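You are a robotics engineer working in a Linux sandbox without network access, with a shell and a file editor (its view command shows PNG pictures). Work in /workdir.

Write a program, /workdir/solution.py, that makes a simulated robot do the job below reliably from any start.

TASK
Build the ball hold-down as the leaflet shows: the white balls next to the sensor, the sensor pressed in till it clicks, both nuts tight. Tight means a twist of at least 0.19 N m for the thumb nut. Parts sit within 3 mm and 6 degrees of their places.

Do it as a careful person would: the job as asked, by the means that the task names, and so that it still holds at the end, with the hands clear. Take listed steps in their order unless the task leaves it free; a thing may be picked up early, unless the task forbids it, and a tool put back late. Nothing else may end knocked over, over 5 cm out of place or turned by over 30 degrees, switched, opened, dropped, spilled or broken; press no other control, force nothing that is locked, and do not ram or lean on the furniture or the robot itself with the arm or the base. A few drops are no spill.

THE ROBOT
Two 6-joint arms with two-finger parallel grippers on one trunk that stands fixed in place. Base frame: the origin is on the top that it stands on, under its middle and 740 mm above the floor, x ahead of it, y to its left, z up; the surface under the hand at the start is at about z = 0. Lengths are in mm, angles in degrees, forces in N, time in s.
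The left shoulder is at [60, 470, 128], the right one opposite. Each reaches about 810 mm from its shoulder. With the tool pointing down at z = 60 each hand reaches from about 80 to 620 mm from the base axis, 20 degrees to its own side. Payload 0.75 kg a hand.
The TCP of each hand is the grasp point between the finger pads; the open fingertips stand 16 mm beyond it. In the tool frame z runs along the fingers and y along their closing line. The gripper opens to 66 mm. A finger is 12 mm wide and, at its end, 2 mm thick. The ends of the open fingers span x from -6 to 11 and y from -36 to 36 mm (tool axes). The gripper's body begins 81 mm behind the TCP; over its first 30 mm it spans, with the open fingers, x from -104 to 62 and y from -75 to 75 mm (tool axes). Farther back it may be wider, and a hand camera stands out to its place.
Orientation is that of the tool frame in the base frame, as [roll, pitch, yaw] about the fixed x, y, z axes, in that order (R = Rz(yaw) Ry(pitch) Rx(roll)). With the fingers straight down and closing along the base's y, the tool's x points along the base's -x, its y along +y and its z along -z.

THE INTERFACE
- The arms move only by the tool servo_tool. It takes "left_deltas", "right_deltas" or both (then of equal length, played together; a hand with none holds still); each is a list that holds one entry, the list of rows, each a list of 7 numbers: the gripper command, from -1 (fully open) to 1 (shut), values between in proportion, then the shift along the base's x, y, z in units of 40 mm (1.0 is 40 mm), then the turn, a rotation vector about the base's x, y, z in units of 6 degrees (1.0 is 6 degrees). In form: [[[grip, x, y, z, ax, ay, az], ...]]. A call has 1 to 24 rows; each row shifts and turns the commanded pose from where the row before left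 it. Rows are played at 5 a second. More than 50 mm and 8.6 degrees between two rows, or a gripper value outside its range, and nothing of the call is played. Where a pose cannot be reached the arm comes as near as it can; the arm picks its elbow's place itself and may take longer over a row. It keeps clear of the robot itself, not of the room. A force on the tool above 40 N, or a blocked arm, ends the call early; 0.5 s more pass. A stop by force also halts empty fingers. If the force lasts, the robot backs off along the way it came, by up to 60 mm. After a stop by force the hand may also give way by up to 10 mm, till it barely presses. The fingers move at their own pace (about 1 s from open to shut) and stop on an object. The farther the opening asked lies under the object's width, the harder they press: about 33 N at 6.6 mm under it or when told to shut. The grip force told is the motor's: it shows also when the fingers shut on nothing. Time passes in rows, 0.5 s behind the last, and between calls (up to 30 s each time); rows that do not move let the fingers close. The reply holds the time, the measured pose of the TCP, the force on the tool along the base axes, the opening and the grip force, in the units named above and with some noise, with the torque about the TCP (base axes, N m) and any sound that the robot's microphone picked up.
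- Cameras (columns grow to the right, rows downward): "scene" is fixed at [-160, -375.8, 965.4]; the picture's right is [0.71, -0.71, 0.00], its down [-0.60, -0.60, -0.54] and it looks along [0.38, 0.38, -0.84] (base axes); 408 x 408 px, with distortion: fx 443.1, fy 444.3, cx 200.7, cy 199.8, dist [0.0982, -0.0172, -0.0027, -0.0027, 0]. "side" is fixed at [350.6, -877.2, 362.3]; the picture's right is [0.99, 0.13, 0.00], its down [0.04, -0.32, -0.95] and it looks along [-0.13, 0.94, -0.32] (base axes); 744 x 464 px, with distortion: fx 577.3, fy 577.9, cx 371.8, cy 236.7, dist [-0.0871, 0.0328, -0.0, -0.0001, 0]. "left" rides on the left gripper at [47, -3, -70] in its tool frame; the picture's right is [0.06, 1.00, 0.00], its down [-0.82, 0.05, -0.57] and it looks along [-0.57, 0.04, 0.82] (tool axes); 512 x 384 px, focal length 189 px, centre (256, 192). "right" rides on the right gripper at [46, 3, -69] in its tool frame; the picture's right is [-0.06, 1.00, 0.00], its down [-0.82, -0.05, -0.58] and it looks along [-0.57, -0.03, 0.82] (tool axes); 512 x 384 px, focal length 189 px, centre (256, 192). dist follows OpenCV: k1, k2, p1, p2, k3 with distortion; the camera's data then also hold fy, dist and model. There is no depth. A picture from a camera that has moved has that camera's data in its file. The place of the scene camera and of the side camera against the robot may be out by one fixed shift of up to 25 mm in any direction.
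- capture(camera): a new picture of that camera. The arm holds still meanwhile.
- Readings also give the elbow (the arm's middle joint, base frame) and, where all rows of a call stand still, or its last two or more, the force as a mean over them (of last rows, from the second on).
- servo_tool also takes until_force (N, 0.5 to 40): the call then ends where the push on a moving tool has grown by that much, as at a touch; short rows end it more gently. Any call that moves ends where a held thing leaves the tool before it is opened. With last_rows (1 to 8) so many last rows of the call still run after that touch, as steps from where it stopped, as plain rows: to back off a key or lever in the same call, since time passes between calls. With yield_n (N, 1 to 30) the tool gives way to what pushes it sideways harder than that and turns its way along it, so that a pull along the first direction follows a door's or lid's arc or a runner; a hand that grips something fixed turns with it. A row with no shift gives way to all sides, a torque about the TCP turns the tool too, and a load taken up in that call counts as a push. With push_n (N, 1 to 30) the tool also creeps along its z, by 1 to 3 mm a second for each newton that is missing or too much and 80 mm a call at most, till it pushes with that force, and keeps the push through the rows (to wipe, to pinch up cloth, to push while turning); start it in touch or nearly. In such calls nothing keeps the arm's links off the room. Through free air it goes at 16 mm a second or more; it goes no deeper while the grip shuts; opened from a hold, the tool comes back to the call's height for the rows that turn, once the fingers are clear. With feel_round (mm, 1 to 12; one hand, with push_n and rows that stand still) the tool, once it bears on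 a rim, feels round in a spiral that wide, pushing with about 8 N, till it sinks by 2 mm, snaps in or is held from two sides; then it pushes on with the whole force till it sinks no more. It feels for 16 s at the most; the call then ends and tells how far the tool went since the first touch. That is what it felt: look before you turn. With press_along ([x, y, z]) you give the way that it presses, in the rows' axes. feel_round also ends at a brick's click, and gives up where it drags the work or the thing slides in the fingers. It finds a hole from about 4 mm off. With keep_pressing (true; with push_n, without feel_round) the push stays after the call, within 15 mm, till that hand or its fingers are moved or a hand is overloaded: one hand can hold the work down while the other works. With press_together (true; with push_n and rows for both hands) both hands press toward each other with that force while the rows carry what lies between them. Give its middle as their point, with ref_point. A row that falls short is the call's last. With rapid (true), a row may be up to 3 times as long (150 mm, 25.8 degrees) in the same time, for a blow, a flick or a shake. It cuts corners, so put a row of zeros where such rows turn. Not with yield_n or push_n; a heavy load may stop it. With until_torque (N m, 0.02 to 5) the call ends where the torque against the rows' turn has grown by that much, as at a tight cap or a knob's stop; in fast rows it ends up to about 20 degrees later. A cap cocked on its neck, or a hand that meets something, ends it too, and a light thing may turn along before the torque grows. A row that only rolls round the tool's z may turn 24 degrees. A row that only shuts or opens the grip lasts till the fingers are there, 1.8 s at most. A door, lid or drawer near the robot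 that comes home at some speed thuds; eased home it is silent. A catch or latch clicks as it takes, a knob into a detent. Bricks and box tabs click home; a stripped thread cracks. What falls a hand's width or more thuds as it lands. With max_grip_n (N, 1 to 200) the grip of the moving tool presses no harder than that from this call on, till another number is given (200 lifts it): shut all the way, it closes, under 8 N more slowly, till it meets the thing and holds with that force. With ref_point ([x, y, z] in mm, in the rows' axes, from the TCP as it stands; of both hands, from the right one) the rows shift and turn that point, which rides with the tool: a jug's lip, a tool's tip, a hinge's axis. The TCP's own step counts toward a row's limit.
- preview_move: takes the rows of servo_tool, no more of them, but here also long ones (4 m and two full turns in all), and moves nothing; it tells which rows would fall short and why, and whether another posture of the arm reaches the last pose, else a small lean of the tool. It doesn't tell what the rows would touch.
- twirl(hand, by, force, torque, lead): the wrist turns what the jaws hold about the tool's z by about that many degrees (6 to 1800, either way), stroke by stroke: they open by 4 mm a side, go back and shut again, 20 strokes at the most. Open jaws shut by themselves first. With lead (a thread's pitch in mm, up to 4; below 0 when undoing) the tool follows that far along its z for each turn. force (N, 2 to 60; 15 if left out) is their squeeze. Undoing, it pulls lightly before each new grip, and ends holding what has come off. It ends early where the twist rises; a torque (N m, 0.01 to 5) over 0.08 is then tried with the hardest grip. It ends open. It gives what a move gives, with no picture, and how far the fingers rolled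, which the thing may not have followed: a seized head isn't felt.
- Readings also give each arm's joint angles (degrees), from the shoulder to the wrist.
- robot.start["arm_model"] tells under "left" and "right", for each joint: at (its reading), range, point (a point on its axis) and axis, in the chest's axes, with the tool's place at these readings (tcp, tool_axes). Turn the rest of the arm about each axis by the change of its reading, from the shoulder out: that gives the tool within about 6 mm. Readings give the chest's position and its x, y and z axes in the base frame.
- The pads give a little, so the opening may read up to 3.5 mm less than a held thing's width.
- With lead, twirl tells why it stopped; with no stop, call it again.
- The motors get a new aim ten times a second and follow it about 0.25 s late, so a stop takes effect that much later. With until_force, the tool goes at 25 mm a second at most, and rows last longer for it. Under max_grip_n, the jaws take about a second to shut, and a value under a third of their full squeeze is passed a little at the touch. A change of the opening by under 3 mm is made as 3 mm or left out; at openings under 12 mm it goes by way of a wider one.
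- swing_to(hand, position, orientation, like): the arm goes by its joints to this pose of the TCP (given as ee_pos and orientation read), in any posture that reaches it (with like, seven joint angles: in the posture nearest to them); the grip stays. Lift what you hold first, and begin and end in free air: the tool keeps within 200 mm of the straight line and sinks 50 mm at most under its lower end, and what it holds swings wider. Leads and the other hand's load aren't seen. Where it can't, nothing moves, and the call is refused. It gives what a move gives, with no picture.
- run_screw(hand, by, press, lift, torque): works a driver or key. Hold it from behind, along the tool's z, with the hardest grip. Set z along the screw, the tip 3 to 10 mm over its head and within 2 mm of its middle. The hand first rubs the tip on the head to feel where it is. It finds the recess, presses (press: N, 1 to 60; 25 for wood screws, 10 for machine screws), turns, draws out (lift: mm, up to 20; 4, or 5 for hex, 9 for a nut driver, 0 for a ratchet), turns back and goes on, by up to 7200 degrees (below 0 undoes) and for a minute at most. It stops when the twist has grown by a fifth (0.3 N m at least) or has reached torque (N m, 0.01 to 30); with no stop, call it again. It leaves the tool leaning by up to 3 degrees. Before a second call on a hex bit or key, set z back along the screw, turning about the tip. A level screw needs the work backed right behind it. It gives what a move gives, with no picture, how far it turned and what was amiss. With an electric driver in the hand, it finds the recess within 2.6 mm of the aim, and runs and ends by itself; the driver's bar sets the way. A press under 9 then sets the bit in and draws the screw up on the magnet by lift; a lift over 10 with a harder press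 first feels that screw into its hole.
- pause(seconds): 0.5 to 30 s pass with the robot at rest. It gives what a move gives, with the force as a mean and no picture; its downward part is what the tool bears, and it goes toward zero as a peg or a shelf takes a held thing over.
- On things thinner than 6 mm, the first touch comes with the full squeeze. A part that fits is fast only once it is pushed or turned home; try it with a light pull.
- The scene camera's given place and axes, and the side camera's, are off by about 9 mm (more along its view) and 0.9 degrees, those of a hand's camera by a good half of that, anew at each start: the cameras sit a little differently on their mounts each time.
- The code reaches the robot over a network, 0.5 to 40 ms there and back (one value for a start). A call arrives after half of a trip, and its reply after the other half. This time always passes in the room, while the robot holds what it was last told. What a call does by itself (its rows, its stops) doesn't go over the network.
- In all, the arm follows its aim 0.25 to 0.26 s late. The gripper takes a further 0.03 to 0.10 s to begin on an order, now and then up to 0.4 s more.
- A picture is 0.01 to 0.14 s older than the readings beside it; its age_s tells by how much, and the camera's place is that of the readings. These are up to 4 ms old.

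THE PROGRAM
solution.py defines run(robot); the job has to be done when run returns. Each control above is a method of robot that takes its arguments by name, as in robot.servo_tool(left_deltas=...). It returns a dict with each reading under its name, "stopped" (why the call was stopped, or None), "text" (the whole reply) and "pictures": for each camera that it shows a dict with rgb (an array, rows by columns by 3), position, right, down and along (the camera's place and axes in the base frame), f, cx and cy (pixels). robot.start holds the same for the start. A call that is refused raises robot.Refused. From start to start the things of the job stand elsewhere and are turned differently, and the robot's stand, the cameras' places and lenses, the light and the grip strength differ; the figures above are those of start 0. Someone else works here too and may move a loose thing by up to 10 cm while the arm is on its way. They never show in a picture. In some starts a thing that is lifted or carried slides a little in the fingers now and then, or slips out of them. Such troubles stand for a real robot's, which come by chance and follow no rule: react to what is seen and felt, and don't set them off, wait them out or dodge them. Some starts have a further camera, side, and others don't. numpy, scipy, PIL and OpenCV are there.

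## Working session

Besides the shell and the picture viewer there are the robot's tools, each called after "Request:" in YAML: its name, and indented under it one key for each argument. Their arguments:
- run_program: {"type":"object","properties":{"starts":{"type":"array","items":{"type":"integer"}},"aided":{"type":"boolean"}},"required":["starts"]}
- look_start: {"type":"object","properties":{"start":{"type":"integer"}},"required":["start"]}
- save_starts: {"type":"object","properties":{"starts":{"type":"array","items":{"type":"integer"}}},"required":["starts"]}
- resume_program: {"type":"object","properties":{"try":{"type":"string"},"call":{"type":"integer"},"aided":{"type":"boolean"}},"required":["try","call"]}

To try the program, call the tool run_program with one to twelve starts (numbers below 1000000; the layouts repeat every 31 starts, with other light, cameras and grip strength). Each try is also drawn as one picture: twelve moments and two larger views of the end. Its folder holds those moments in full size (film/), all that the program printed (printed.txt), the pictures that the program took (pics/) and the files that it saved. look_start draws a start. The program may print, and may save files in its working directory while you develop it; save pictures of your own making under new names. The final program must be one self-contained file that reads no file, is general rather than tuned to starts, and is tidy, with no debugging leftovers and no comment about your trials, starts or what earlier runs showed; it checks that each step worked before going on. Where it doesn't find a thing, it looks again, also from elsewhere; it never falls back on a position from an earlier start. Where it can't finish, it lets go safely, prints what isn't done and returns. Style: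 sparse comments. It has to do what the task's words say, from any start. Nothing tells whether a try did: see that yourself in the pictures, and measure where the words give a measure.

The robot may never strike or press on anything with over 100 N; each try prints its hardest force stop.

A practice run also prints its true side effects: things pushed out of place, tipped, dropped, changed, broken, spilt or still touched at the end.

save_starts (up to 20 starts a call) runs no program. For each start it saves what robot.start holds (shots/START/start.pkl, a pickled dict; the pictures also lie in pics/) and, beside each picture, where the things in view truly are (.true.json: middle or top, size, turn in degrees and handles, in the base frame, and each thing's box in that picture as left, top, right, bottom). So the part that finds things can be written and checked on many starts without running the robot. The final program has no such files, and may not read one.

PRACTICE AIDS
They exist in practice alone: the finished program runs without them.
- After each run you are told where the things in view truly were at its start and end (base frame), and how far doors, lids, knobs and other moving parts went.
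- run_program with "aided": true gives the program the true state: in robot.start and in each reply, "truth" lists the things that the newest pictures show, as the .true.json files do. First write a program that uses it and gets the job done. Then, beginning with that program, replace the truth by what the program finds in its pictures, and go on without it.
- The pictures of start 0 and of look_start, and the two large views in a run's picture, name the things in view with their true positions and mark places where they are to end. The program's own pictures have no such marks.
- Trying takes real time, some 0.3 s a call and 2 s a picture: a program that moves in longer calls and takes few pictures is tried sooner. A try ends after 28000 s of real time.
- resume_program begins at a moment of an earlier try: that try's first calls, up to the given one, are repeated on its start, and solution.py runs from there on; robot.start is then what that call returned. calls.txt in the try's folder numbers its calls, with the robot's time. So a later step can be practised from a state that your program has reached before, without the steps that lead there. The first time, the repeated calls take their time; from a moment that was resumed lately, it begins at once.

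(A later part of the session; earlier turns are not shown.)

```bash
cd /workdir; cat src/m1_arm.py
```

```text
"""Builds the ball hold-down: cups, steel balls, white balls, sensor, cover, nuts.

Lengths are in mm and angles in radians. Both arms are first calibrated on the
carrier; after that, every pose is a true pose in the base frame.
"""
from dataclasses import dataclass, replace
from functools import lru_cache, partial
from itertools import product

import cv2
import numpy as np
from scipy.ndimage import map_coordinates
from scipy.optimize import least_squares
from scipy.spatial.transform import Rotation

DEG = np.pi / 180
UP = np.array([0., 0., 1.])


class Trouble(Exception):
    """A step did not work out."""


class DeadEnd(Trouble):
    """Nothing could even be tried."""


# ---------------------------------------------------------------- geometry

def turn(axis, angle):
    angle = np.asarray(angle, float)
    i, j = (axis + 1) % 3, (axis + 2) % 3
    R = np.zeros(angle.shape + (3, 3))
    R[..., axis, axis] = 1
    R[..., i, i] = R[..., j, j] = np.cos(angle)
    R[..., j, i] = np.sin(angle)
    R[..., i, j] = -R[..., j, i]
    return R


def exp_rot(w):
    return cv2.Rodrigues(np.asarray(w, float))[0]


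def log_rot(R):
    return Rotation.from_matrix(R).as_rotvec()


def flip(R):
    return np.swapaxes(R, -1, -2)


def wrap(angle):
    return (angle + np.pi) % (2 * np.pi) - np.pi


def norm(v):
    return np.linalg.norm(v, axis=-1)


def at(xy, z):
    return np.array([xy[0], xy[1], z], float)


def ring(radius, z=0., count=24):
    a = np.arange(count) * 2 * np.pi / count
    return np.c_[radius * np.cos(a), radius * np.sin(a), np.full(count, float(z))]


def lattice(*axes):
    return np.stack(np.meshgrid(*axes, indexing="ij"), -1).reshape(-1, len(axes)).astype(float)


def attitude(yaw, tilt=0., side=0.):
    """Fingers down, the camera looking along yaw; tilt swings the fingers that way."""
    return turn(2, yaw) @ turn(0, side) @ turn(1, -np.asarray(tilt)) @ np.diag([-1., 1., -1.])


# ---------------------------------------------------------------- arms

FINGERTIP = 16.
OPEN = 66.
FRICTION = np.array([[.27, .19, .52, .13, .1, .33], [0, .48, 0, 0, 0, 0]]) * DEG
SAG = np.array([[0, .2, .7, 0, -.35, 0], [0, .9, 0, 0, 0, 0]]) * DEG
TOOL_IN_WRIST = np.array([[0., 0., 1.], [0., 1., 0.], [-1., 0., 0.]])


class Arm:
    """One arm. q holds the true joint angles (readings plus offsets), command those that the motors
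    were given, and meant those that the command stands for, once sag and slack are taken off."""
    lost = clicked = False

    def __init__(self, robot, name):
        self.robot, self.name = robot, name
        model = robot.start["arm_model"][name]
        points = np.array(model["point"], float)
        self.side = np.sign(points[1, 1])
        self.shoulder = points[1] + robot.start["chest position"]
        self.upper = norm(points[3] - points[1])
        self.fore = norm(points[5] - points[3])
        self.hand = norm(np.array(model["tcp"]) - points[5])
        self.crank = np.arccos((points[3, 2] - points[1, 2]) / self.upper) - model["at"][1] * DEG
        self.limits = np.delete(model["range"], 2, 0) * DEG + [4 * DEG, -4 * DEG]
        self.limits[2] = self.crank + 13 * DEG, 148.5 * DEG
        self.offset = np.zeros(6)
        self.slack = np.zeros(6)
        self.opening = OPEN
        self.mishaps = []
        self.note(robot.start)
        self.meant = self.q
        square = Rotation.from_euler("xyz", np.round(robot.start[name + "_orientation"], -1), degrees=True)
        self.command = self.ik(self.fk(self.q - self.by_load(SAG, self.q))[0], square.as_matrix())

        picture = robot.start["pictures"][name]
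        p, R = self.pose()
        self.drawn_mount = np.array([47.3, -2.83 * self.side, -70.]), R.T @ camera_axes(picture)
        self.camera_bias = picture["position"] - p - R @ self.drawn_mount[0]
        self.mount = self.drawn_mount

    def fk(self, q):
        q = np.moveaxis(np.asarray(q, float), -1, 0)
        waist = turn(2, q[0])
        upper = waist @ turn(1, q[1] + self.crank)
        fore = waist @ turn(1, q[1] + q[2] - np.pi / 2)
        hand = fore @ turn(0, q[3]) @ turn(1, q[4]) @ turn(0, q[5])
        p = self.shoulder + self.upper * upper[..., 2] + self.fore * fore[..., 0] + self.hand * hand[..., 0]
        return p, hand @ TOOL_IN_WRIST

    def ik(self, p, R):
        w = p - self.hand * R[..., 2] - self.shoulder
        waist = np.arctan2(w[..., 1], w[..., 0])
        cosine = (norm(w) ** 2 - self.upper ** 2 - self.fore ** 2) / (2 * self.upper * self.fore)
        bend = np.arccos(np.clip(cosine, -1, 1))
        lean = np.arctan2(norm(w[..., :2]), w[..., 2]) - np.arctan2(
            self.fore * np.sin(bend), self.upper + self.fore * np.cos(bend))
        M = flip(turn(2, waist) @ turn(1, lean + bend - np.pi / 2)) @ R @ TOOL_IN_WRIST.T
        return np.stack([waist, lean - self.crank, bend + self.crank, np.arctan2(M[..., 1, 0], -M[..., 2, 0]),
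                         np.arccos(np.clip(M[..., 0, 0], -1, 1)), np.arctan2(M[..., 0, 1], M[..., 0, 2])], -1)

    def allowed(self, q):
        reading = q - self.offset
        inside = ((reading > self.limits[:, 0]) & (reading < self.limits[:, 1])).all(-1)
        return inside & (q[..., 2] > self.crank + 8 * DEG) & (abs(q[..., 3]) < 80 * DEG) & (q[..., 4] > 15 * DEG)

    def pose(self):
        return self.fk(self.q)

    def bearing(self, p):
        return np.arctan2(p[1] - self.shoulder[1], p[0] - self.shoulder[0])

    def near_base(self, p):
        return norm((p - self.shoulder)[:2]) < 190

    def way_up(self, p, R):
        """Straight up; close to the arm's own base, back along the fingers."""
        return R[..., 2] / R[..., 2:, 2] if self.near_base(p) else UP + 0 * R[..., 2]

    def meets_itself(self, poses):
        """Asks the robot whether it would meet its own body at these joint angles."""
        p, R = self.fk(poses)
        if not self.near_base(p[-1]):
            return False
        out = turn(2, poses[-1][0])[:, 0]
        aims = self.ik(np.vstack([p[0] + 90 * out + 30 * UP, p - 2 * out]), R[np.r_[0, :len(R)]])
        aims = aims - self.offset - self.by_load(SAG, aims)
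        rows = self.rows(np.vstack([np.linspace(self.command, aims[0], 5), aims[1:]]))
        return "fall short" in self.robot.preview_move(**{self.name + "_deltas": [rows]})["text"]

    def note(self, reply):
        self.reply = reply
        R = Rotation.from_euler("xyz", reply[self.name + "_orientation"], degrees=True).as_matrix()
        self.q = self.ik(np.array(reply[self.name + "_ee_pos"], float), R) + self.offset
        self.width = reply[self.name + "_gripper_width"]
        self.force = np.array(reply[self.name + "_wrist_force"], float)  #dev
        self.clicked |= any(word in str(reply.get("heard")) for word in ("snap", "click"))
        self.twist = -np.array(reply[self.name + "_ft_torque"], float) @ R[:, 2]

    def recalibrate(self, x):
        self.q, self.meant = self.q - self.offset + x[:6], self.meant - self.offset + x[:6]
        self.offset = x[:6].copy()
        self.mount = self.drawn_mount[0] + x[6:9], self.drawn_mount[1] @ exp_rot(x[9:12])

    def by_load(self, table, q):
        load = np.sin(q[..., 1] + self.crank) + .6 * np.sin(q[..., 1] + q[..., 2])
        return table[0] + table[1] * load[..., None]

    def rows(self, aims):
        p, R = self.fk(aims)
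        steps = np.c_[np.diff(p, axis=0) / 40, log_rot(R[1:] @ flip(R[:-1])) / (6 * DEG)]
        return np.c_[np.full(len(steps), 1 - 2 * self.opening / OPEN), steps].tolist()

    def send(self, aims, **options):
        """Plays the steps between the given commanded joint angles. Tells whether they all ran."""
        aims = np.array(aims) - self.by_load(SAG, np.array(aims))
        aims += self.command - aims[0]
        rows = self.rows(aims)
        for i in range(0, len(rows), 24):
            self.note(self.robot.servo_tool(**{self.name + "_deltas": [rows[i:i + 24]]}, **options))
            if self.reply["stopped"] or "out of reach" in self.reply["text"]:
                self.rebase()
                return False
        self.command = aims[-1]
        return True

    def rebase(self):
        """After a stop the motors hold the pose that they have; the next free move tells their command."""
        self.meant, self.slack, self.lost = self.q, np.zeros(6), True
        self.command = self.q - self.offset - self.by_load(SAG, self.q)

    def follow(self, path, touching=False, **options):
        """Runs through joint angles, leading each joint by the play that its friction gives it.

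        In free air, the next move makes up for most of what this one falls short by.
        """
        resting = (abs(np.array(path) - self.meant) <= .03 * DEG).all(0)
        aims, last, slack = [self.meant + self.slack], self.meant, np.where(resting, 0, self.slack)
        for q, band in zip(path, self.by_load(FRICTION, np.array(path))):
            moving = abs(q - last) > .03 * DEG
            slack = np.where(moving, np.sign(q - last) * band, slack)
            last = np.where(moving, q, last)
            aims.append(last + slack)
        if not self.send(aims + aims[-1:], **options):
            return False
        self.slack = slack
        self.meant = last if touching else self.q - np.clip(.4 * (self.q - last), -.3 * DEG, .3 * DEG)
        if self.lost and not touching and len(path) > 5:
            self.command, self.lost = self.q - self.offset - self.by_load(SAG, self.q) + slack, False
        return True

    def paced(self, path, pace=36.):
        """Spaces a dense path into rows that start and end gently."""
        p, R = self.fk(path)
        cost = np.maximum(norm(np.diff(p, axis=0)) / pace, norm(log_rot(R[1:] @ flip(R[:-1]))) / (min(6.5, pace / 2) * DEG))
        length = np.r_[0, np.cumsum(cost + 1e-9)]
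        count = int(np.ceil(length[-1] + (1 if length[-1] > .5 else 0)))
        speed = np.minimum(1, np.minimum(np.arange(count) + 1, count - np.arange(count)) / 2)
        marks = np.cumsum(speed) / speed.sum() * length[-1]
        return np.array([np.interp(marks, length, path[:, j]) for j in range(6)]).T

    def straight(self, start, p, R=None):
        p0, R0 = self.fk(start)
        w = np.zeros(3) if R is None else log_rot(R @ R0.T)
        t = np.linspace(0, 1, 16)[:, None]
        path = self.ik(p0 + t * (p - p0), Rotation.from_rotvec(t * w).as_matrix() @ R0)
        path[:, 5] = np.unwrap(path[:, 5])
        return path

    def line(self, p, R=None, pace=25., **options):
        return self.follow(self.paced(self.straight(self.meant, p, R), pace), **options)

    def point(self, local):
        p, R = self.pose()
        return p + R @ local

    def reach(self, p, R, tolerance=2., pace=25.):
        """Goes straight to a pose and corrects what the joints fall short by. Tells whether it got near."""
        free = self.line(p, R, pace)
        for attempt in range(6):
            here = self.pose()[0]
            if not free or norm(here - p) < tolerance + .4 * attempt:
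                break
            free = self.follow([self.ik(p, R)]) and (norm(here - p) < 5 or norm(self.pose()[0] - here) > 1)
        return free and norm(self.pose()[0] - p) < tolerance + 3

    def swung(self, q, local, target):
        """The joint angles with which the wrist alone brings a point of the tool over the target."""
        p, R = self.fk(q + np.vstack([np.zeros(6), np.eye(6)[3:5] * 1e-3]))
        spots = (p + R @ local)[:, :2]
        return q + np.r_[0, 0, 0, np.linalg.solve((spots[1:] - spots[0]).T * 1e3, target[:2] - spots[0]), 0]

    def aim(self, local, target, tolerance=.7):
        for _ in range(5):
            if norm((self.point(local) - target)[:2]) < tolerance:
                break
            self.follow([np.r_[self.meant[:3], self.swung(self.q, local, target)[3:5], self.meant[5]]])

    def grip(self, opening, **options):
        self.opening = opening
        self.send([self.q] * 2, **options)

    def holds(self, kind):
        return abs(self.width - WIDTH[kind] + 1.5) < 4

    def roll(self, angle, pace=22., holding=False, **options):
        """Turns the last joint alone. Tells whether it got there."""
        count = int(np.ceil(abs(angle - self.meant[5]) / (pace * DEG) + 1e-6))
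        aims = [np.r_[self.meant[:5], roll] for roll in np.linspace(self.meant[5], angle, count + 1)]
        if not self.send([self.meant + self.slack] + aims, **options):
            return False
        self.meant, self.slack = aims[-1] if holding else np.r_[self.q[:5], angle], np.zeros(6)
        return True

    def press(self, push):
        still = [[1 - 2 * self.opening / OPEN] + [0.] * 6] * 6
        self.note(self.robot.servo_tool(**{self.name + "_deltas": [still]}, push_n=push, press_along=[0, 0, -1]))
        self.rebase()

    def view_of(self, picture):
        R = camera_axes(picture) @ self.drawn_mount[1].T
        reading = self.ik(picture["position"] - self.camera_bias - R @ self.drawn_mount[0], R)
        return View(picture, self, reading)

    def capture(self):
        return self.view_of(self.robot.capture(camera=self.name)["pictures"][self.name])


def camera_axes(picture):
    return Rotation.from_matrix(np.array([picture["right"], picture["down"], picture["along"]]).T).as_matrix()
```

```bash
cd /workdir; cat src/m2_view.py
```

```text
# ---------------------------------------------------------------- pictures

FINGER_SHAPE = np.array([[-3, -.5, 17], [10, -.5, 17], [-3, 3.5, 17], [10, 3.5, 17],
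                         [-18, 1, -66], [20, 1, -52], [-18, 56, -66], [20, 46, -52]], float)
PIXELS = lattice(np.arange(4, 512, 6), np.arange(4, 384, 6))


@dataclass
class Frame:
    """A place and a yaw on the table."""
    origin: np.ndarray
    yaw: float = 0.

    def world(self, local):
        return self.origin + np.asarray(local, float) @ turn(2, self.yaw).T

    def local(self, world):
        return (world - self.origin) @ turn(2, self.yaw)

    def moved(self, x):
        return Frame(self.origin + [x[0], x[1], 0], self.yaw + x[2])

    def facing(self, yaw):
        return Frame(self.origin, yaw + wrap(2 * (self.yaw - yaw)) / 2)


class View:
    """A picture from a hand's camera, placed by its arm's calibration.

    Against the table's grey, light is the brightness, red the excess of red over blue, warm that as a share.
    """

    def __init__(self, picture, arm, reading):
        self.rgb = np.ascontiguousarray(picture["rgb"])
        self.f = picture["f"]
        self.centre = np.array([picture["cx"], picture["cy"]]) - .5
        self.arm, self.reading, self.width = arm, reading, arm.width
        self.place()
        spots = PIXELS[self.open_at(PIXELS) & (self.ray(PIXELS)[:, 2] < -.6)].astype(int)
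        colours = self.rgb[spots[:, 1], spots[:, 0]] + 1.
        tint = np.log(colours[:, 0] / colours[:, 2])
        greys = colours[abs(tint - np.median(tint)) < .2]
        red, green, blue = cv2.split((self.rgb / np.percentile(greys, 45, axis=0)).astype(np.float32))
        self.light = .3 * red + .59 * green + .11 * blue
        self.red = red - blue
        self.warm = self.red / (red + blue + .15)

    def place(self):
        self.tool = p, R = self.arm.fk(self.reading + self.arm.offset)
        self.C, self.R = p + R @ self.arm.mount[0], R @ self.arm.mount[1]
        hidden = np.zeros(self.rgb.shape[:2], np.uint8)
        for side in (-1, 1):
            finger = (FINGER_SHAPE + [0, self.width / 2, 0]) * [1, side, 1]
            outline = self.project(p + finger @ R.T)
            cv2.fillConvexPoly(hidden, cv2.convexHull(outline[np.isfinite(outline[:, 0])].astype(np.int32)), 1)
            u = int(np.clip(outline[0, 0] + 110 * side, 0, hidden.shape[1]))
            hidden[195:, slice(0, u) if side < 0 else slice(u, None)] = 1
        self.free = cv2.dilate(hidden, np.ones((7, 7), np.uint8)) == 0

    def project(self, X, camera=None):
        C, R = camera or (self.C, self.R)
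        q = (X - C) @ R
        return np.where(q[..., 2:] > 10, self.centre + self.f * q[..., :2] / np.maximum(q[..., 2:], 10), np.nan)

    def ray(self, uv):
        uv = np.asarray(uv, float)
        d = np.concatenate([(uv - self.centre) / self.f, np.ones(uv.shape[:-1] + (1,))], -1) @ self.R.T
        return d / norm(d)[..., None]

    def ground(self, uv, z):
        d = self.ray(uv)
        return self.C + d * (z - self.C[2]) / np.minimum(d[..., 2:], -1e-3)

    def open_at(self, uv):
        u, v = np.moveaxis(np.rint(np.nan_to_num(uv, nan=-1).clip(-1, 9999)).astype(int), -1, 0)
        rows, columns = self.free.shape
        inside = (u > 1) & (v > 1) & (u < columns - 2) & (v < rows - 2)
        return inside & self.free[np.clip(v, 0, rows - 1), np.clip(u, 0, columns - 1)]

    def sees(self, X):
        return self.open_at(self.project(X))

    def slant(self, X):
        return norm(X[..., :2] - self.C[:2]) / (self.C[2] - X[..., 2])

    def read(self, image, X):
        return sample(image, np.nan_to_num(self.project(X)))

    def chart(self, image, X):
        """The picture laid on a grid of points, and which of these are in sight."""
        uv = np.nan_to_num(self.project(X), nan=-9).clip(-9, 9999).astype(np.float32)
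        return cv2.remap(image, uv[..., 0], uv[..., 1], cv2.INTER_LINEAR), self.open_at(uv)


def grid(x, y, z, step):
    xs, ys = np.arange(*x, step), np.arange(*y, step)
    return lattice(xs, ys, [z]).reshape(len(xs), len(ys), 3)


def sample(image, uv, order=1):
    return map_coordinates(image, [uv[..., 1], uv[..., 0]], order=order, mode="nearest", prefilter=False)


def blur(image, sigma):
    return cv2.GaussianBlur(image, (0, 0), sigma)


def find_edges(image, uv, normals, span):
    """How far along each normal the image falls most steeply, and by how much."""
    s = np.arange(-span - 1, span + 1.01, .25)
    values = sample(image, uv[:, None] + s[:, None] * normals[:, None], 3)
    fall = values[:, :-4] - values[:, 4:]
    rows, best = np.arange(len(uv)), fall.argmax(1)
    k = np.clip(best, 1, fall.shape[1] - 2)
    a, b, c = fall[rows, k - 1], fall[rows, k], fall[rows, k + 1]
    return s[k + 2] + .25 * np.clip(.5 * (a - c) / (a - 2 * b + c - 1e-9), -1, 1), np.where(best == k, b, 0)


def hull_walk(uv):
    """Evenly spaced places round the hull of some points: two corners, the share of each, the normal."""
    valid = np.flatnonzero(np.isfinite(uv[:, 0]))
    if len(valid) < 3:
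        return np.zeros(0, int), np.zeros(0, int), np.zeros((0, 1)), np.zeros((0, 2))
    first = valid[cv2.convexHull(uv[valid].astype(np.float32), returnPoints=False)[:, 0]]
    second = np.roll(first, -1)
    sides = uv[second] - uv[first]
    lengths = norm(sides) + 1e-9
    ends = np.cumsum(lengths)
    marks = np.arange(.5, ends[-1], min(2.5, ends[-1] / 24 + 1e-3))
    k = np.searchsorted(ends, marks)
    normals = sides[k, ::-1] * [1, -1] / lengths[k, None]
    return first[k], second[k], 1 - ((ends[k] - marks) / lengths[k])[:, None], normals


@dataclass
class Fit:
    x: np.ndarray
    spread: np.ndarray
    matched: np.ndarray
    seen: np.ndarray
    total: np.ndarray

    @property
    def support(self):
        return self.matched.sum() / max(self.seen.sum(), 1)

    @property
    def exposure(self):
        return self.seen.sum() / max(self.total.sum(), 1)


def fit_outlines(view, shape, features, prior, spans, screens=()):
    """Fits convex outlines to edges. shape(x) gives each outline's points in the picture, and
    features for each an image that is higher inside it and the least fall that counts as an edge."""
    prior = np.array(prior, float)
    x = np.zeros(len(prior))
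    for span in spans:
        outlines = shape(x)
        nudged = [shape(x + 1e-3 * step) for step in np.diag(prior)]
        gaps, slopes, strong, owner, total = [], [], [], [], []
        for i, (corners, (image, least)) in enumerate(zip(outlines, features)):
            a, b, t, n = hull_walk(corners)
            uv = corners[a] * (1 - t) + corners[b] * t
            keep = np.all([view.open_at(uv)] + [clear(uv) for clear in screens], axis=0)
            total.append(len(uv))
            a, b, t, n, uv = a[keep], b[keep], t[keep], n[keep], uv[keep]
            gap, fall = find_edges(image, uv, n, span)
            gaps.append(gap)
            strong.append(fall > least)
            owner.append(np.full(len(uv), i))
            slopes.append(np.array([((o[i][a] * (1 - t) + o[i][b] * t - uv) * n).sum(1) for o in nudged]).T * 1e3)
        gaps, strong, owner = np.concatenate(gaps), np.concatenate(strong), np.concatenate(owner)
        J, step = np.nan_to_num(np.vstack(slopes)), np.zeros(len(x))
        for scale in np.geomspace(span, max(.3, span / 6), 6):
            w = strong / (1 + ((gaps - J @ step) / scale) ** 2) / max(.3, span / 6) ** 2
            information = J.T * w @ J + np.eye(len(x))
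            step = np.linalg.solve(information, J.T @ (w * gaps) - x / prior)
        x = x + step * prior
    matched = strong & (abs(gaps - J @ step) < .54 * span)
    return Fit(x, np.linalg.inv(information) * np.outer(prior, prior), np.bincount(owner, matched, len(total)),
               np.bincount(owner, minlength=len(total)), np.array(total))


def best_match(chart, X, pattern, yaws):
    """The score and frame with which a pattern of weights lies best on a chart."""
    best = 0., None
    for yaw in yaws:
        score = cv2.filter2D(chart, -1, pattern(yaw), borderType=cv2.BORDER_CONSTANT)
        cell = np.unravel_index(score.argmax(), score.shape)
        if score[cell] > best[0]:
            best = score[cell], Frame(X[cell].copy(), yaw)
    return best


def weights(parts):
    size = int(round(np.sqrt(len(parts[0][0]))))
    return sum(mask * weight / mask.sum() for mask, weight in parts).reshape(size, size).astype(np.float32)


def rectangle(half_length, half_width, z=0.):
    t = np.linspace(-1, 1, 9)
    return np.vstack([lattice(t * half_length, [-half_width, half_width], [z]),
                      lattice([-half_length, half_length], t[1:-1] * half_width, [z])])


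# ---------------------------------------------------------------- the carrier, the leaflet and the tray

PLATE_TOP, STUD_TOP = 26., 61.
HOLES = lattice([-54, 0, 54], [-27, 27], [0])
STUDS = lattice([-94, 94], [0], [0])
SOCKET = np.array([128., 0., 0.])
PLATE = [rectangle(106, 53)] + [hole + ring(16.1, 0, 48) for hole in HOLES]
BRACKET = np.vstack([lattice([107, 141.5], [-16.6, 16.6], [-13, 0]), lattice([144.4], [-13.6, 13.6], [-13, 0])])
CHART_STEP = 4


@lru_cache(maxsize=None)
def plate_pattern(yaw):
    reach = np.arange(-132, 133, CHART_STEP)
    X = lattice(reach, reach, [0]) @ turn(2, yaw)
    beyond = np.maximum(abs(X[:, 0]) - 106, abs(X[:, 1]) - 53)
    hole = norm(X[:, None] - HOLES).min(1)
    return weights([((beyond < -2) & (hole > 21), 1.), ((hole < 16) & (hole > 11), -.4),
                    ((beyond > 2) & (beyond < 12), -.6)])


def spot_plate(view):
    """Searches a picture for the carrier. Gives a score and a rough frame, either way round."""
    X = grid((-20, 600), (-420, 420), PLATE_TOP, CHART_STEP)
    light, seen = view.chart(blur(view.light, 1), X)
    seen &= view.slant(X) < 1.6
    return best_match(np.clip(np.log(light + .05), -.1, .35) * seen, X, plate_pattern, np.arange(0, 180, 4) * DEG)


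def plate_sighting(view, carrier):
    """The camera's pose against the empty carrier, with the weight that it deserves."""
    C, R = carrier.local(view.C), turn(2, -carrier.yaw) @ view.R

    def camera(x):
        axes = R @ exp_rot(x[3:])
        return axes @ R.T @ C + x[:3], axes

    fit = fit_outlines(view, lambda x: [view.project(part, camera(x)) for part in PLATE],
                       [(view.light, .06)] + [(-view.light, .06)] * 6, [20] * 3 + [.1] * 3, (7, 4, 2.5, 1.5))
    if fit.support < .7 or fit.exposure < .35 or fit.matched[1:].sum() < 60:
        return None
    spread = fit.spread + np.diag([.35] * 3 + [.002] * 3) ** 2
    return view, *camera(fit.x), np.linalg.cholesky(np.linalg.inv(spread))


def toward_bracket(carrier, views):
    """The carrier's frame, turned so that its x points to the black bracket."""
    patch = lattice([114, 120, 136, 142], [-13, 13], [0])
    shades = []
    for frame in (carrier, carrier.moved([0, 0, np.pi])):
        seen = [np.median(v.read(v.light, frame.world(patch))) for v in views if v.sees(frame.world(patch)).all()]
        shades.append(np.median(seen) if seen else .65)
    return carrier.moved([0, 0, np.pi * (shades[1] < shades[0])])


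def calibrate(arms, sightings, carrier):
    """Fits the joints' offsets, the cameras' mounts and the carrier's place. Also gives each sighting's misfit."""
    prior = np.r_[np.tile([1.2 * DEG] + [.6 * DEG] * 2 + [2 * DEG] * 3 + [5] * 3 + [.4 * DEG] * 3, len(arms)), 50, 50, .2]
    C, R, weight = (np.array([s[i] for s in sightings]) for i in (1, 2, 3))
    readings = np.array([s[0].reading for s in sightings])

    def misfit(x):
        x = x * prior
        frame, error = carrier.moved(x[-3:]), np.zeros((len(sightings), 6))
        for arm, y in zip(arms, x[:-3].reshape(-1, 12)):
            own = np.array([s[0].arm is arm for s in sightings])
            if own.any():
                p, T = arm.fk(readings[own] + y[:6])
                axes = turn(2, -frame.yaw) @ T @ arm.drawn_mount[1] @ exp_rot(y[9:])
                place = frame.local(p + T @ (arm.drawn_mount[0] + y[6:9]))
                error[own] = np.c_[place - np.einsum("nij,nj->ni", axes @ flip(R[own]), C[own]),
                                   log_rot(flip(R[own]) @ axes)]
        return np.einsum("nij,ni->nj", weight, error)

    x = least_squares(lambda x: np.r_[misfit(x).ravel(), x], np.zeros(len(prior))).x
    x = least_squares(lambda x: np.r_[misfit(x).ravel(), x], x, loss="soft_l1", f_scale=1.5, max_nfev=15).x
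    return (x * prior)[:-3].reshape(-1, 12), carrier.moved((x * prior)[-3:]), np.sqrt((misfit(x) ** 2).mean(1))


def leaflet_pattern(yaw):
    reach = np.arange(-264, 265, CHART_STEP)
    x, y, _ = (lattice(reach, reach, [0]) @ turn(2, yaw)).T
    y = abs(y)
    return weights([((x > 0) & (x < 24) & (y < 210), 1.), ((x < 0) & (x > -24) & (y < 210), -.85),
                    ((x > 0) & (x < 24) & (y > 215) & (y < 260), -.15)])


def spot_leaflet(views, carrier):
    """The middle and yaw of the leaflet's foot."""
    X = grid((330, 720), (-440, 440), 0, CHART_STEP)
    white, count = np.zeros(X.shape[:2], np.float32), np.zeros(X.shape[:2], np.float32)
    aside = (abs(carrier.local(X)[..., :2]) > [125, 72]).any(-1)
    for view in views:
        light, seen = view.chart(view.light, X)
        seen &= aside & (view.slant(X) < 2.2)
        white += seen * np.clip((light - 1.25) / .2, -1, 1)
        count += seen
    return best_match(white / np.maximum(count, 1), X, leaflet_pattern, np.arange(-24, 25, 2) * DEG)[1]



TRAY, TRAY_TOP = np.array([75., 50.]), 12.


@lru_cache(maxsize=None)
def tray_pattern(yaw):
    reach = np.arange(-108, 109, CHART_STEP)
    beyond = (abs(lattice(reach, reach, [0]) @ turn(2, yaw))[:, :2] - TRAY).max(1)
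    return weights([(beyond < 0, .5), ((beyond < 0) & (beyond > -12), .5), ((beyond > 0) & (beyond < 12), -.5)])
```

```bash
cd /workdir; cat src/m3_parts.py src/m4_stray.py
```

```text
# ---------------------------------------------------------------- the parts

BALL_RADIUS, ON_TRAY = 12.5, 23.
MIRRORED_RIM = .6
BALLS = ("steel", "white")
NAMES = {"cup": "cup", "steel": "steel ball", "white": "white ball", "sensor": "sensor", "cover": "cover", "nut": "nut"}
WIDTH = {"cup": 39.7, "steel": 25., "white": 25., "nut": 25.7, "sensor": 25.8, "cover": 14.}


def drum(radius, bottom, top):
    return np.vstack([ring(radius, bottom, 48), ring(radius, top, 48)])


# Outlines in each part's own frame: z up as it is built in, the origin where it is gripped.
OUTLINES = {"cup": [drum(19.85, -5, 5), ring(12.9, 5, 48)],
            "nut": [drum(12.22, -3, 7), ring(3.3, 7, 24)],
            "sensor": [np.vstack([drum(13, -9.5, 8.1), ring(11.3, 9.8, 48)]), ring(5.7, 9.8, 32)],
            "cover": [np.vstack([lattice([-30, 30], [-4.8, 4.8], [-10, 9.8]), lattice([-27.8, 27.8], [-4.8, 4.8], [12]),
                                 lattice([-27.8, 27.8], [-7, 7], [-10, 9.8])]),
                      np.vstack([rectangle(106, 42, -15), rectangle(106, 42, -10)])]}
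NOSE = drum(9.5, -28, -10)
HEIGHT = {"cup": 17., "nut": 7., "sensor": 28., "cover": 15., "steel": BALL_RADIUS, "white": BALL_RADIUS}
BULK = {"cup": np.vstack([ring(20, 5, 12), ring(20, -5, 12), ring(15.5, -17, 12)]),
        "nut": np.vstack([ring(13, 7, 8), ring(13, -3, 8), ring(8, -7, 8)]),
        "sensor": np.vstack([ring(13, 10, 8), ring(13, -10, 8), ring(9, -28, 6)]),
        "cover": np.vstack([rectangle(106, 42, -15), rectangle(80, 20, -15), rectangle(50, 1, -15)]),
        **dict.fromkeys(BALLS, lattice(*[[-9, 9]] * 3))}
DRUMS = {"cup": [(19.85, -5, 5), (15.5, -17, -5)], "nut": [(12.8, -3, 7), (8, -7, -3)],
         "sensor": [(13, -9.5, 9.8), (9.5, -28, -9.5)]}
LYING, INVERTED = np.pi / 2, np.pi


def leaning(yaw, lean):
    return turn(2, yaw) @ turn(1, -lean)


def rest_height(kind, lean):
    if kind not in DRUMS:
        return HEIGHT[kind]
    return max(radius * abs(np.sin(lean)) - end * np.cos(lean) for radius, *ends in DRUMS[kind] for end in ends)


@dataclass(eq=False)
class Thing:
    """A part with its pose. One that is not upright has its foot along its yaw.

    A stray has been measured from two sides; of a doubtful one it is not known which way up it is.
    """
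    kind: str
    p: np.ndarray
    R: np.ndarray
    score: float = 0.
    trust: int = 1
    seen_from: float = np.inf
    stray: bool = False
    doubtful: bool = False

    @property
    def lean(self):
        return np.arccos(np.clip(self.R[2, 2], -1, 1))

    @property
    def upright(self):
        return self.R[2, 2] > .9

    @property
    def yaw(self):
        axis = self.R[:, 0] if abs(self.R[2, 2]) > .9 else -self.R[:, 2]
        return np.arctan2(axis[1], axis[0])

    def world(self, local):
        return self.p + np.asarray(local, float) @ self.R.T

    def placed(self, frame):
        return Thing(self.kind, frame.world(self.p), turn(2, frame.yaw) @ self.R)

    def posts(self):
        if self.kind == "cover":
            return ([(p, 9, p[2] + 12) for p in self.world(lattice([-24, -12, 0, 12, 24], [0], [0]))] +
                    [(p, 23, p[2]) for p in self.world(lattice(np.linspace(-85, 85, 6), [-21, 21], [-11]))])
        if self.kind in BALLS:
            return [(self.p, BALL_RADIUS, self.p[2] + BALL_RADIUS)]
        posts, sine = [], np.sin(self.lean)
        for radius, bottom, top in DRUMS[self.kind][:1 if self.upright else 2]:
            middle, half = self.world([0, 0, (bottom + top) / 2]), (top - bottom) / 2
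            posts.append((middle, np.hypot(radius, half * sine), middle[2] + radius * sine + half * abs(self.R[2, 2])))
        return posts


def facing_ring(view, p, radius, count=24):
    across = np.linalg.svd((p - view.C)[None])[2][[1, 2, 0]]
    return p + ring(radius, 0, count) @ across


def outline_of(view, kind, p, R):
    if kind in BALLS:
        radius = BALL_RADIUS - MIRRORED_RIM * (kind == "steel")
        shrink = (radius / norm(p - view.C)) ** 2
        return [view.project(facing_ring(view, p - shrink * (p - view.C), radius * np.sqrt(1 - shrink), 48))]
    outlines = [view.project(p + outline @ R.T) for outline in OUTLINES[kind]]
    if kind == "sensor" and (view.C - p) @ R[:, 2] < .5 * norm(view.C - p):
        outlines[1][:] = np.nan
    return outlines


def features_of(view, kind):
    """For each of a part's outlines, an image that is higher inside it and the least fall at its edge."""
    if kind == "cup":
        return [(-view.red, .05), (view.red, .05)]
    if kind == "nut":
        return [(np.minimum(view.warm, .3), .04), (-view.light, .04)]
    if kind == "sensor":
        return [(view.red, .1), (-view.light, .1)]
    if kind == "white":
        return [(view.light, .1)]
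    if kind == "steel":
        return [(-cv2.morphologyEx(view.light, cv2.MORPH_OPEN, disc(3.5, 1)) - view.warm, .04)]
    return [(-np.maximum(view.light, .6), .06), (view.light, .03)]


def outside_of(corners, margin=1.5):
    """A test for the pixels that lie clear of the hull of these ones."""
    hull = cv2.convexHull(np.nan_to_num(corners).astype(np.float32))
    return lambda uv: np.array([cv2.pointPolygonTest(hull, tuple(p), True) < -margin for p in uv.tolist()], bool)


def fit_thing(view, thing, posed, prior, spans, outlines=2):
    """The thing as posed(x) fits it to the picture, and that fit."""
    nose_first = thing.kind == "sensor" and (view.C - thing.p) @ thing.R[:, 2] < 0
    fit = fit_outlines(view, lambda x: outline_of(view, thing.kind, *posed(x)), features_of(view, thing.kind)[:outlines],
                       prior, spans, [outside_of(view.project(thing.world(NOSE)))] if nose_first else [])
    p, R = posed(fit.x)
    return Thing(thing.kind, p, R, fit.support, seen_from=norm(p - view.C)), fit


def fit_standing(view, thing, spans=(6, 4, 2.5, 1.5), height=.01, outlines=2):
    return fit_thing(view, thing, lambda x: (thing.p + x[:3], turn(2, x[3]) @ thing.R), [6, 6, height, .3], spans, outlines)


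def peaks(chart, X, least, apart):
    top = (chart > least) & (chart == cv2.dilate(chart, np.ones((apart, apart), np.uint8)))
    return X[top][np.argsort(-chart[top])]


def disc(radius, step):
    r = np.arange(-int(radius / step), int(radius / step) + 1) * step
    return (np.hypot(r[:, None], r) <= radius).astype(np.uint8)


def ends_show(view, sensor):
    """Above zero where the picture has the streaky steel nose, or the cap's dark dot, as this lying pose has them."""
    out = (view.C - sensor.p) @ sensor.R
    angles, depths = lattice(np.arctan2(out[1], out[0]) + np.linspace(-1.1, 1.1, 9), np.arange(-26, -11, 2)).T
    nose = sensor.world(np.c_[9 * np.cos(angles), 9 * np.sin(angles), depths])
    clear = outside_of(view.project(sensor.world(OUTLINES["sensor"][0])), 1)
    nose = nose[view.sees(nose) & (out[2] < 0 or clear(view.project(nose)))]
    signs = [-1.]
    if len(nose) > 8:
        signs.append(np.log(view.read(view.light, nose) + .1).std() - 2 * (view.read(view.warm, nose) > .3).mean() - .14)
    if out[2] > .3 * norm(out):
        dot, cap = (np.median(view.read(view.light, sensor.world(ring(radius, 9.8)))) for radius in (3.5, 8.5))
        signs.append(.35 - .5 * dot / (cap + .01))
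    return max(signs)


def end_for_end(thing):
    return replace(thing, R=turn(2, np.pi) @ thing.R)


def collar_shows(view, nut):
    """Whether a close picture has the rings of the collar on a nut's upper face."""
    shades = [view.read(view.light, nut.world(ring(radius, 7, 32))) for radius in np.arange(5.5, 10.1, .75)]
    return np.log(np.array(shades) + .05).std(0).mean() > .055


def looks_like(view, thing):
    """Checks the colours inside a fitted outline."""
    def round_it(image, *radii):
        return np.concatenate([view.read(image, facing_ring(view, thing.p, r)) for r in radii])

    light, warm = round_it(view.light, 4, 7, 9), round_it(view.warm, 4, 7, 9)
    if thing.kind == "cup":
        return np.percentile(view.read(view.warm, thing.world(ring(16.5, 5))), 75) < -.2
    if thing.kind == "white":
        outside = np.median(round_it(view.light, 16))
        return np.percentile(light, 15) > 1.25 * outside and abs(np.median(warm)) < .13
    if thing.kind == "steel":
        rim, outside = np.percentile(round_it(view.light, 9.5, 10.5), 35), np.median(round_it(view.light, 17))
        gleam = round_it(view.light, 0, 1.5, 3, 4.5, 6).max()
        return .2 < rim < .85 * outside and gleam > 1.5 * rim and abs(np.median(warm)) < .13 and light.mean() < 1.3 and outside > .6
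    if thing.kind == "nut":
        face, hole = thing.world(ring(8, 7)), view.read(view.light, thing.world(ring(1, 7))).min()
        return np.percentile(view.read(view.warm, face), 25) > .2 and hole < .9 * np.median(view.read(view.light, face))
    if thing.kind == "sensor" and thing.upright:
        face, dot = thing.world(ring(8.5, 9.8)), np.median(view.read(view.light, thing.world(ring(4, 9.8))))
        return np.percentile(view.read(view.warm, face), 25) > .3 and dot < .6 * np.median(view.read(view.light, face))
    if thing.kind == "sensor":
        back = thing.world(lattice([12], [-5, 0, 5], [-6, -3, 0, 3, 6]))
        yellow = (view.read(view.warm, back) > .31) & (view.read(view.light, back) > .9)
        return yellow.mean() > .5 and ends_show(view, thing) > max(0., ends_show(view, end_for_end(thing)))
    pane = thing.world(rectangle(60, 34, -12))
    pane = view.read(view.light, pane[view.sees(pane)])
    bar = view.read(view.light, thing.world(lattice([-20, -10, 0, 10, 20], [-4, 0, 4], [-6, 0, 6])))
    return np.percentile(bar, 60) < .6 and len(pane) > 8 and np.percentile(pane, 30) > .7


def sensor_guesses(view, p):
    """A yellow body at p: standing, or lying with the nose where the picture is not bare table."""
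    rough = blur(abs(view.light - cv2.medianBlur(np.clip(view.light * 90, 0, 255).astype(np.uint8), 31) / np.float32(90)), 1)
    rough *= view.warm < .25
    nose = lattice([-5, 0, 5], [-6, -3, 0, 3, 6], [-24, -21, -18, -15])
    lying = [Thing("sensor", p, leaning(yaw, LYING)) for yaw in np.arange(0, 360, 10) * DEG]
    best = max(lying, key=lambda thing: view.read(rough, thing.world(nose)).mean())
    return [best, end_for_end(best), Thing("sensor", view.ground(view.project(p), HEIGHT["sensor"]), np.eye(3))]


def ground_below(view, step):
    reach = min(1.25 * view.C[2], 420) * np.array([-1, 1])
    return grid(view.C[0] + reach, view.C[1] + reach, 13, step)


def guesses(view, usable):
    """Rough poses of what might be parts."""
    step = 2.
    X = ground_below(view, step)
    (light, seen), (warm, _) = view.chart(view.light, X), view.chart(view.warm, X)
    seen &= (view.slant(X) < 1.25) & usable(X)

    def spread(chart, size):
        return blur((chart * seen).astype(np.float32), size / step) / (blur(seen.astype(np.float32), size / step) + .02)

    def at_height(p, z):
        return view.ground(view.project(p), z)

    r = norm(lattice(*[np.arange(-28, 29, step)] * 2))
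    rim = weights([((r > 14) & (r < 20), 1.), (r < 11, -.6), ((r > 22) & (r < 28), -.4)])
    blue = cv2.filter2D(np.clip(-view.chart(view.red, X)[0], 0, .8) * seen, -1, rim) * (spread(warm, 10) < -.15)
    found = [Thing("cup", at_height(p, 22) - 5 * UP, np.eye(3)) for p in peaks(blue, X, .1, 11)]
    found += [Thing("white", p, np.eye(3)) for p in
              peaks((spread(light * (abs(warm) < .15), 6) - spread(light, 20)) * seen, X, .2, 9)]
    gleam = (spread(light, 1.5) - spread(light, 6)) * (spread(np.minimum(light, 1), 7) < .95 * spread(np.minimum(light, 1.2), 25))
    found += [Thing("steel", p, np.eye(3)) for p in peaks(gleam * seen * (abs(spread(warm, 3)) < .15), X, .05, 5)]

    for p in peaks((spread(warm, 7) - .7 * spread(warm, 22)) * seen, X, .12, 7):
        found += [Thing("nut", at_height(p, 12) - 5 * UP, np.eye(3))]
        if view.read(view.warm, facing_ring(view, p, 5)).mean() > .4:
            found += sensor_guesses(view, p)

    dark = cv2.morphologyEx(((light < .55) & (abs(warm) < .2) & seen).astype(np.uint8), cv2.MORPH_CLOSE, disc(4, step))
    dark = cv2.morphologyEx(dark, cv2.MORPH_OPEN, disc(3, step))
    count, labels = cv2.connectedComponents(dark)
    for points in (X[labels == i][:, :2] for i in range(1, count)):
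        if 450 < len(points) * step ** 2 < 3200:
            middle, sides, angle = cv2.minAreaRect(points.astype(np.float32))
            if 50 < max(sides) < 100:
                found.append(Thing("cover", at_height(at(middle, 13), 15), turn(2, (angle + 90 * (sides[1] > sides[0])) * DEG)))
    return found


def settled(view, ball, tray):
    """The ball, moved along its line of sight onto the tray or the table."""
    uv = view.project(ball.p)
    raised = tray and (abs(tray.local(view.ground(uv, 18.))[:2]) < TRAY + 5).all()
    return replace(ball, p=view.ground(uv, ON_TRAY if raised else BALL_RADIUS))


def detect(view, usable, known, tray):
    """The loose parts in a picture."""
    things = []
    for guess in guesses(view, usable) + [t for t in known if view.sees(t.p) and view.slant(t.p) < 1.25 and usable(t.p)]:
        if guess.kind in BALLS:
            guess = settled(view, fit_standing(view, settled(view, guess, tray), (8, 5, 3))[0], tray)
        thing, fit = fit_standing(view, guess, height=.01 if guess.kind in BALLS else 2.)
        least = .75 if thing.kind == "sensor" else .6
        if fit.seen[0] > .55 * fit.total[0] and fit.support > least and looks_like(view, thing):
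            things.append(replace(thing, p=view.ground(view.project(thing.p), guess.p[2])))
    kept = []
    for thing in sorted(things, key=lambda t: t.score + .2 * (t.kind == "sensor"), reverse=True):
        apart = [norm(view.ground(view.project(X), thing.p[2]) - thing.p) for k in kept
                 for X in ([k.p, k.world([0, 0, -19])] if k.kind == "sensor" else [k.p])]
        if min(apart, default=99) > 16:
            kept.append(thing)
    return kept


def locate_carrier(view, carrier, fitted, held, least):
    """The carrier as this picture shows it, as a Thing, or None if it is not near the given frame."""
    marks = [thing for thing in fitted if thing.kind in ("cup", "sensor", "cover")]
    covers = [thing for thing in marks if thing.kind == "cover"]
    empty = [i for i, hole in enumerate(HOLES) if all(norm((thing.p - hole)[:2]) > 5 for thing in marks)]
    edge = np.vstack([PLATE[0]] + [cover.world(OUTLINES["cover"][1]) for cover in covers])
    parts = [edge, BRACKET] + [PLATE[1 + i] for i in empty] + [t.world(OUTLINES[t.kind][0]) for t in marks]
    features = [(view.light, .05)] + [(-view.light, .05)] * (1 + len(empty))
    features += [(blur(-view.red, .8), .02) if covers and t.kind == "cup" else features_of(view, t.kind)[0] for t in marks]
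    screens = [outside_of(view.project(carrier.world(cover.world(OUTLINES["cover"][0] * .8))), 0) for cover in covers]
    if held:
        p, R = view.tool
        solid = OUTLINES["cover"][0] if held.kind == "cover" else BULK[held.kind]
        screens.append(outside_of(view.project(p + held.world(solid) @ R.T), 5))

    def placed(x):
        return Thing("carrier", carrier.origin + x[:3], turn(2, carrier.yaw + x[3]))

    fit = fit_outlines(view, lambda x: [view.project(placed(x).world(part)) for part in parts], features,
                       [4, 4, 1.5, .03], (10, 6, 3, 2.2), screens)
    mark("plate", x=fit.x, support=fit.support, matched=fit.matched, seen=fit.seen)  #dev
    plain = fit.support > least and fit.matched.sum() > 60
    return replace(placed(fit.x), score=fit.matched.sum() * fit.support) if plain else None


def sits_there(view, part):
    """Whether the picture shows a built-in part at this pose."""
    if part.kind in BALLS:
        inside = np.vstack([facing_ring(view, part.p + 4 * UP, radius) for radius in (1, 2.5, 4, 5.5)])
        middle, bright = np.percentile(view.read(view.light + .7 * view.red, inside), [50, 75])
        mark("sits", kind=part.kind, middle=middle, bright=bright)  #dev
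        return view.sees(inside).all() and bright > .42 and (middle > 1.3) == (part.kind == "white")
    found, fit = fit_standing(view, part, (8, 5, 3, 2, 1.5), 2.5, 1 if part.kind == "cover" else 2)
    off = at(view.ground(view.project(found.p), part.p[2]), found.p[2]) - part.p
    mark("sits", kind=part.kind, off=off, support=fit.support, exposure=fit.exposure)  #dev
    proud = 6 if part.kind in ("cover", "nut") else 3
    return fit.support > .5 and fit.exposure > .3 and norm(off[:2]) < 3.5 and -7 < off[2] < proud

# ---------------------------------------------------------------- parts that may lie any way up

# How much of the part's colour shows on each drum, and on the discs (radius, end, share) of its two ends.
WALLS = {"cup": (1, 1), "nut": (1, 1), "sensor": (1, .25)}
DISCS = {"cup": [(12.9, 5, .25), (10, -17, 0)], "nut": [(3.3, 7, 0), (3.3, -7, 0)],
         "sensor": [(5.7, 9.8, 0), (9, -28, 0), (6.3, -28, .4)]}
PATCH = grid((-48, 49), (-48, 49), 0, 1)
ANY_WAY_UP = [leaning(yaw, lean * DEG) for lean in range(0, 181, 30)
              for yaw in np.linspace(0, 2 * np.pi, int(1 + 16 * np.sin(lean * DEG)), endpoint=False)]


LEAST_AGREEMENT = {"cup": .62, "nut": .68, "sensor": .52}


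def colour_chart(view, kind, X, others):
    """How blue (for a cup) or how yellow the picture is at X, and where no other part of that colour is in the way."""
    hidden = np.zeros(view.light.shape, np.float32)
    for other in others:
        corners = view.project(other.world(BULK[other.kind] * 1.15))
        if other.kind in DRUMS and (other.kind == "cup") == (kind == "cup") and np.isfinite(corners).all():
            cv2.fillConvexPoly(hidden, cv2.convexHull(np.rint(corners).astype(np.int32)), 1)
    colour, seen = view.chart(-view.warm if kind == "cup" else view.warm, X)
    return colour, seen & (view.chart(hidden, X)[0] == 0)


def blots(view, kind, usable, others):
    """Places that have a kind's colour, though no such part is known to be there."""
    X = ground_below(view, 2.)
    colour, seen = colour_chart(view, kind, X, others)
    count, labels = cv2.connectedComponents(((blur(colour, 1) > .35) & seen & (view.slant(X) < 1.25) & usable(X)).astype(np.uint8))
    return [X[labels == i].mean(0) for i in range(1, count) if 30 < (labels == i).sum() < 1000]


class Patch:
    """A picture round a point, a pixel to the millimetre there. paint is 1 where it has a kind's colour."""

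    def __init__(self, view, kind, p, others):
        self.C, self.distance, self.kind = view.C, norm(p - view.C), kind
        self.axes = np.linalg.svd((p - view.C)[None])[2][[1, 2, 0]]
        X, radius = p + PATCH @ self.axes, norm(PATCH)
        colour, self.open = colour_chart(view, kind, X, others)
        glow, ground = view.chart(abs(view.red), X)[0], np.clip(np.percentile(colour[radius > 24], 70), 0, .27 * (kind != "cup"))
        paint = np.clip((colour - ground) / (.47 - ground) * 3 - 1, 0, 1) * self.open
        lit = np.percentile(np.append(glow[(radius < 20) & (paint > .5)], .05), 60)
        self.paint = paint * np.clip(glow / lit * 4 - (.6 if kind == "nut" else 1.3), 0, 1)
        self.middle = p + np.average(PATCH, (0, 1), self.paint * (radius < 30) + 1e-9) @ self.axes
        self.shapes = [drum(r - 1, bottom + .5, top - .5)[::2] for r, bottom, top in DRUMS[kind]]

    def fill(self, canvas, X, share):
        local = (X - self.C) @ self.axes.T
        corners = local[:, 1::-1] * self.distance / np.maximum(abs(local[:, 2:]), 10) - PATCH[0, 0, 0]
        cv2.fillConvexPoly(canvas, cv2.convexHull(np.rint(corners * 16).astype(np.int32)), 255 * share, cv2.LINE_AA, 4)

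    def drawn(self, thing):
        canvas, along = np.zeros(self.open.shape, np.uint8), (self.C - thing.p) @ thing.R[:, 2]
        for shape, share in list(zip(self.shapes, WALLS[self.kind]))[::1 if along < DRUMS[self.kind][0][1] else -1]:
            self.fill(canvas, thing.world(shape), share)
        for radius, end, share in DISCS[self.kind]:
            if along / end > 1:
                self.fill(canvas, thing.world(ring(radius - .5, end, 16)), share)
        return canvas * self.open / np.float32(255)

    def misfit(self, thing):
        return blur((self.drawn(thing) - self.paint).astype(np.float32), 1.2)[::2, ::2].ravel()

    def agreement(self, thing):
        drawn = self.drawn(thing)
        near = cv2.dilate((drawn > 0).astype(np.uint8), disc(4, 1))
        return np.minimum(drawn, self.paint).sum() / max((np.maximum(drawn, self.paint) * near).sum(), 150)


def fit_stray(patches, thing, rigid=False):
    """Shifts and tilts a part to suit the patches, each of which may be a little off. Gives it and its misfit.

    A rigid part only shifts across the line of sight.
    """
    prior = np.r_[np.array([20, 20, 20, 1, 1]) * (1e-4 if rigid else 1), np.full(2 * len(patches), 20 if rigid else .6)]
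    nudges = np.r_[.5, .5, .5, .04, .04, np.full(2 * len(patches), .5)]

    def posed(x):
        R = thing.R @ exp_rot([x[3], x[4], 0])
        return [replace(thing, p=thing.p + x[:3] + slip @ patch.axes[:2], R=R) for patch, slip in zip(patches, x[5:].reshape(-1, 2))]

    def misfit(x):
        return np.concatenate([patch.misfit(part) for patch, part in zip(patches, posed(x))] + [.5 * x / prior])

    x = np.zeros(len(prior))
    for _ in range(8):
        error = misfit(x)
        slopes = np.array([misfit(x + step) - error for step in np.diag(nudges)])
        x -= 1.2 * nudges * np.linalg.solve(slopes @ slopes.T, slopes @ error)
    parts = posed(x)
    score = np.median([patch.agreement(part) for patch, part in zip(patches, parts)])
    return replace(parts[0], p=np.mean([part.p for part in parts], axis=0), score=score), norm(misfit(x))


def upended(thing):
    return replace(thing, p=thing.world([0, 0, sum(DRUMS[thing.kind][0][1:])]), R=thing.R @ turn(0, np.pi))


def find_stray(views, kind, near, others):
    """The part near a point, whichever way up it is, or None."""
    for _ in range(2):
        patches = [Patch(view, kind, near, others) for view in views]
        rays = np.array([(patch.middle - patch.C) / norm(patch.middle - patch.C) for patch in patches])
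        across, level = np.eye(3) - rays[:, :, None] * rays[:, None], .01 * np.outer(UP, UP)
        near = np.linalg.solve(across.sum(0) + level, sum(a @ patch.C for a, patch in zip(across, patches)) + level @ near)
    middle = {"cup": -4, "nut": 1, "sensor": 0}[kind]
    starts = sorted((Thing(kind, near - middle * R[:, 2], R, trust=2, stray=True) for R in ANY_WAY_UP),
                    key=lambda thing: sum(norm(patch.misfit(thing)) ** 2 for patch in patches))
    fits = [fit_stray(patches, thing) for thing in starts[:4] + [upended(thing) for thing in starts[:2]]]
    thing = min(fits, key=lambda fit: fit[1])[0]
    log("   fits", [(round(t.lean / DEG), round(t.yaw / DEG), round(e, 1)) for t, e in fits], "%.2f" % thing.score)  #dev
    for lean in (0., LYING, INVERTED):
        if np.cos(thing.lean - lean) > .9:
            thing.R = leaning(thing.yaw, lean)
    if kind == "sensor" and abs(thing.R[2, 2]) < .1:
        thing = max(thing, upended(thing), key=lambda way: sum(ends_show(view, way) for view in views))
        thing.R = leaning(thing.yaw, LYING)
    if kind == "nut" and abs(thing.R[2, 2]) > .8:
        thing = thing if thing.R[2, 2] > 0 else upended(thing)
        collars = [collar_shows(view, fit_standing(view, thing, (8, 5, 3, 2, 1.5), 4., 1)[0]) for view in views]
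        thing = upended(thing) if np.mean(collars) > .5 else thing
    return thing if thing.score > LEAST_AGREEMENT[kind] else None
```

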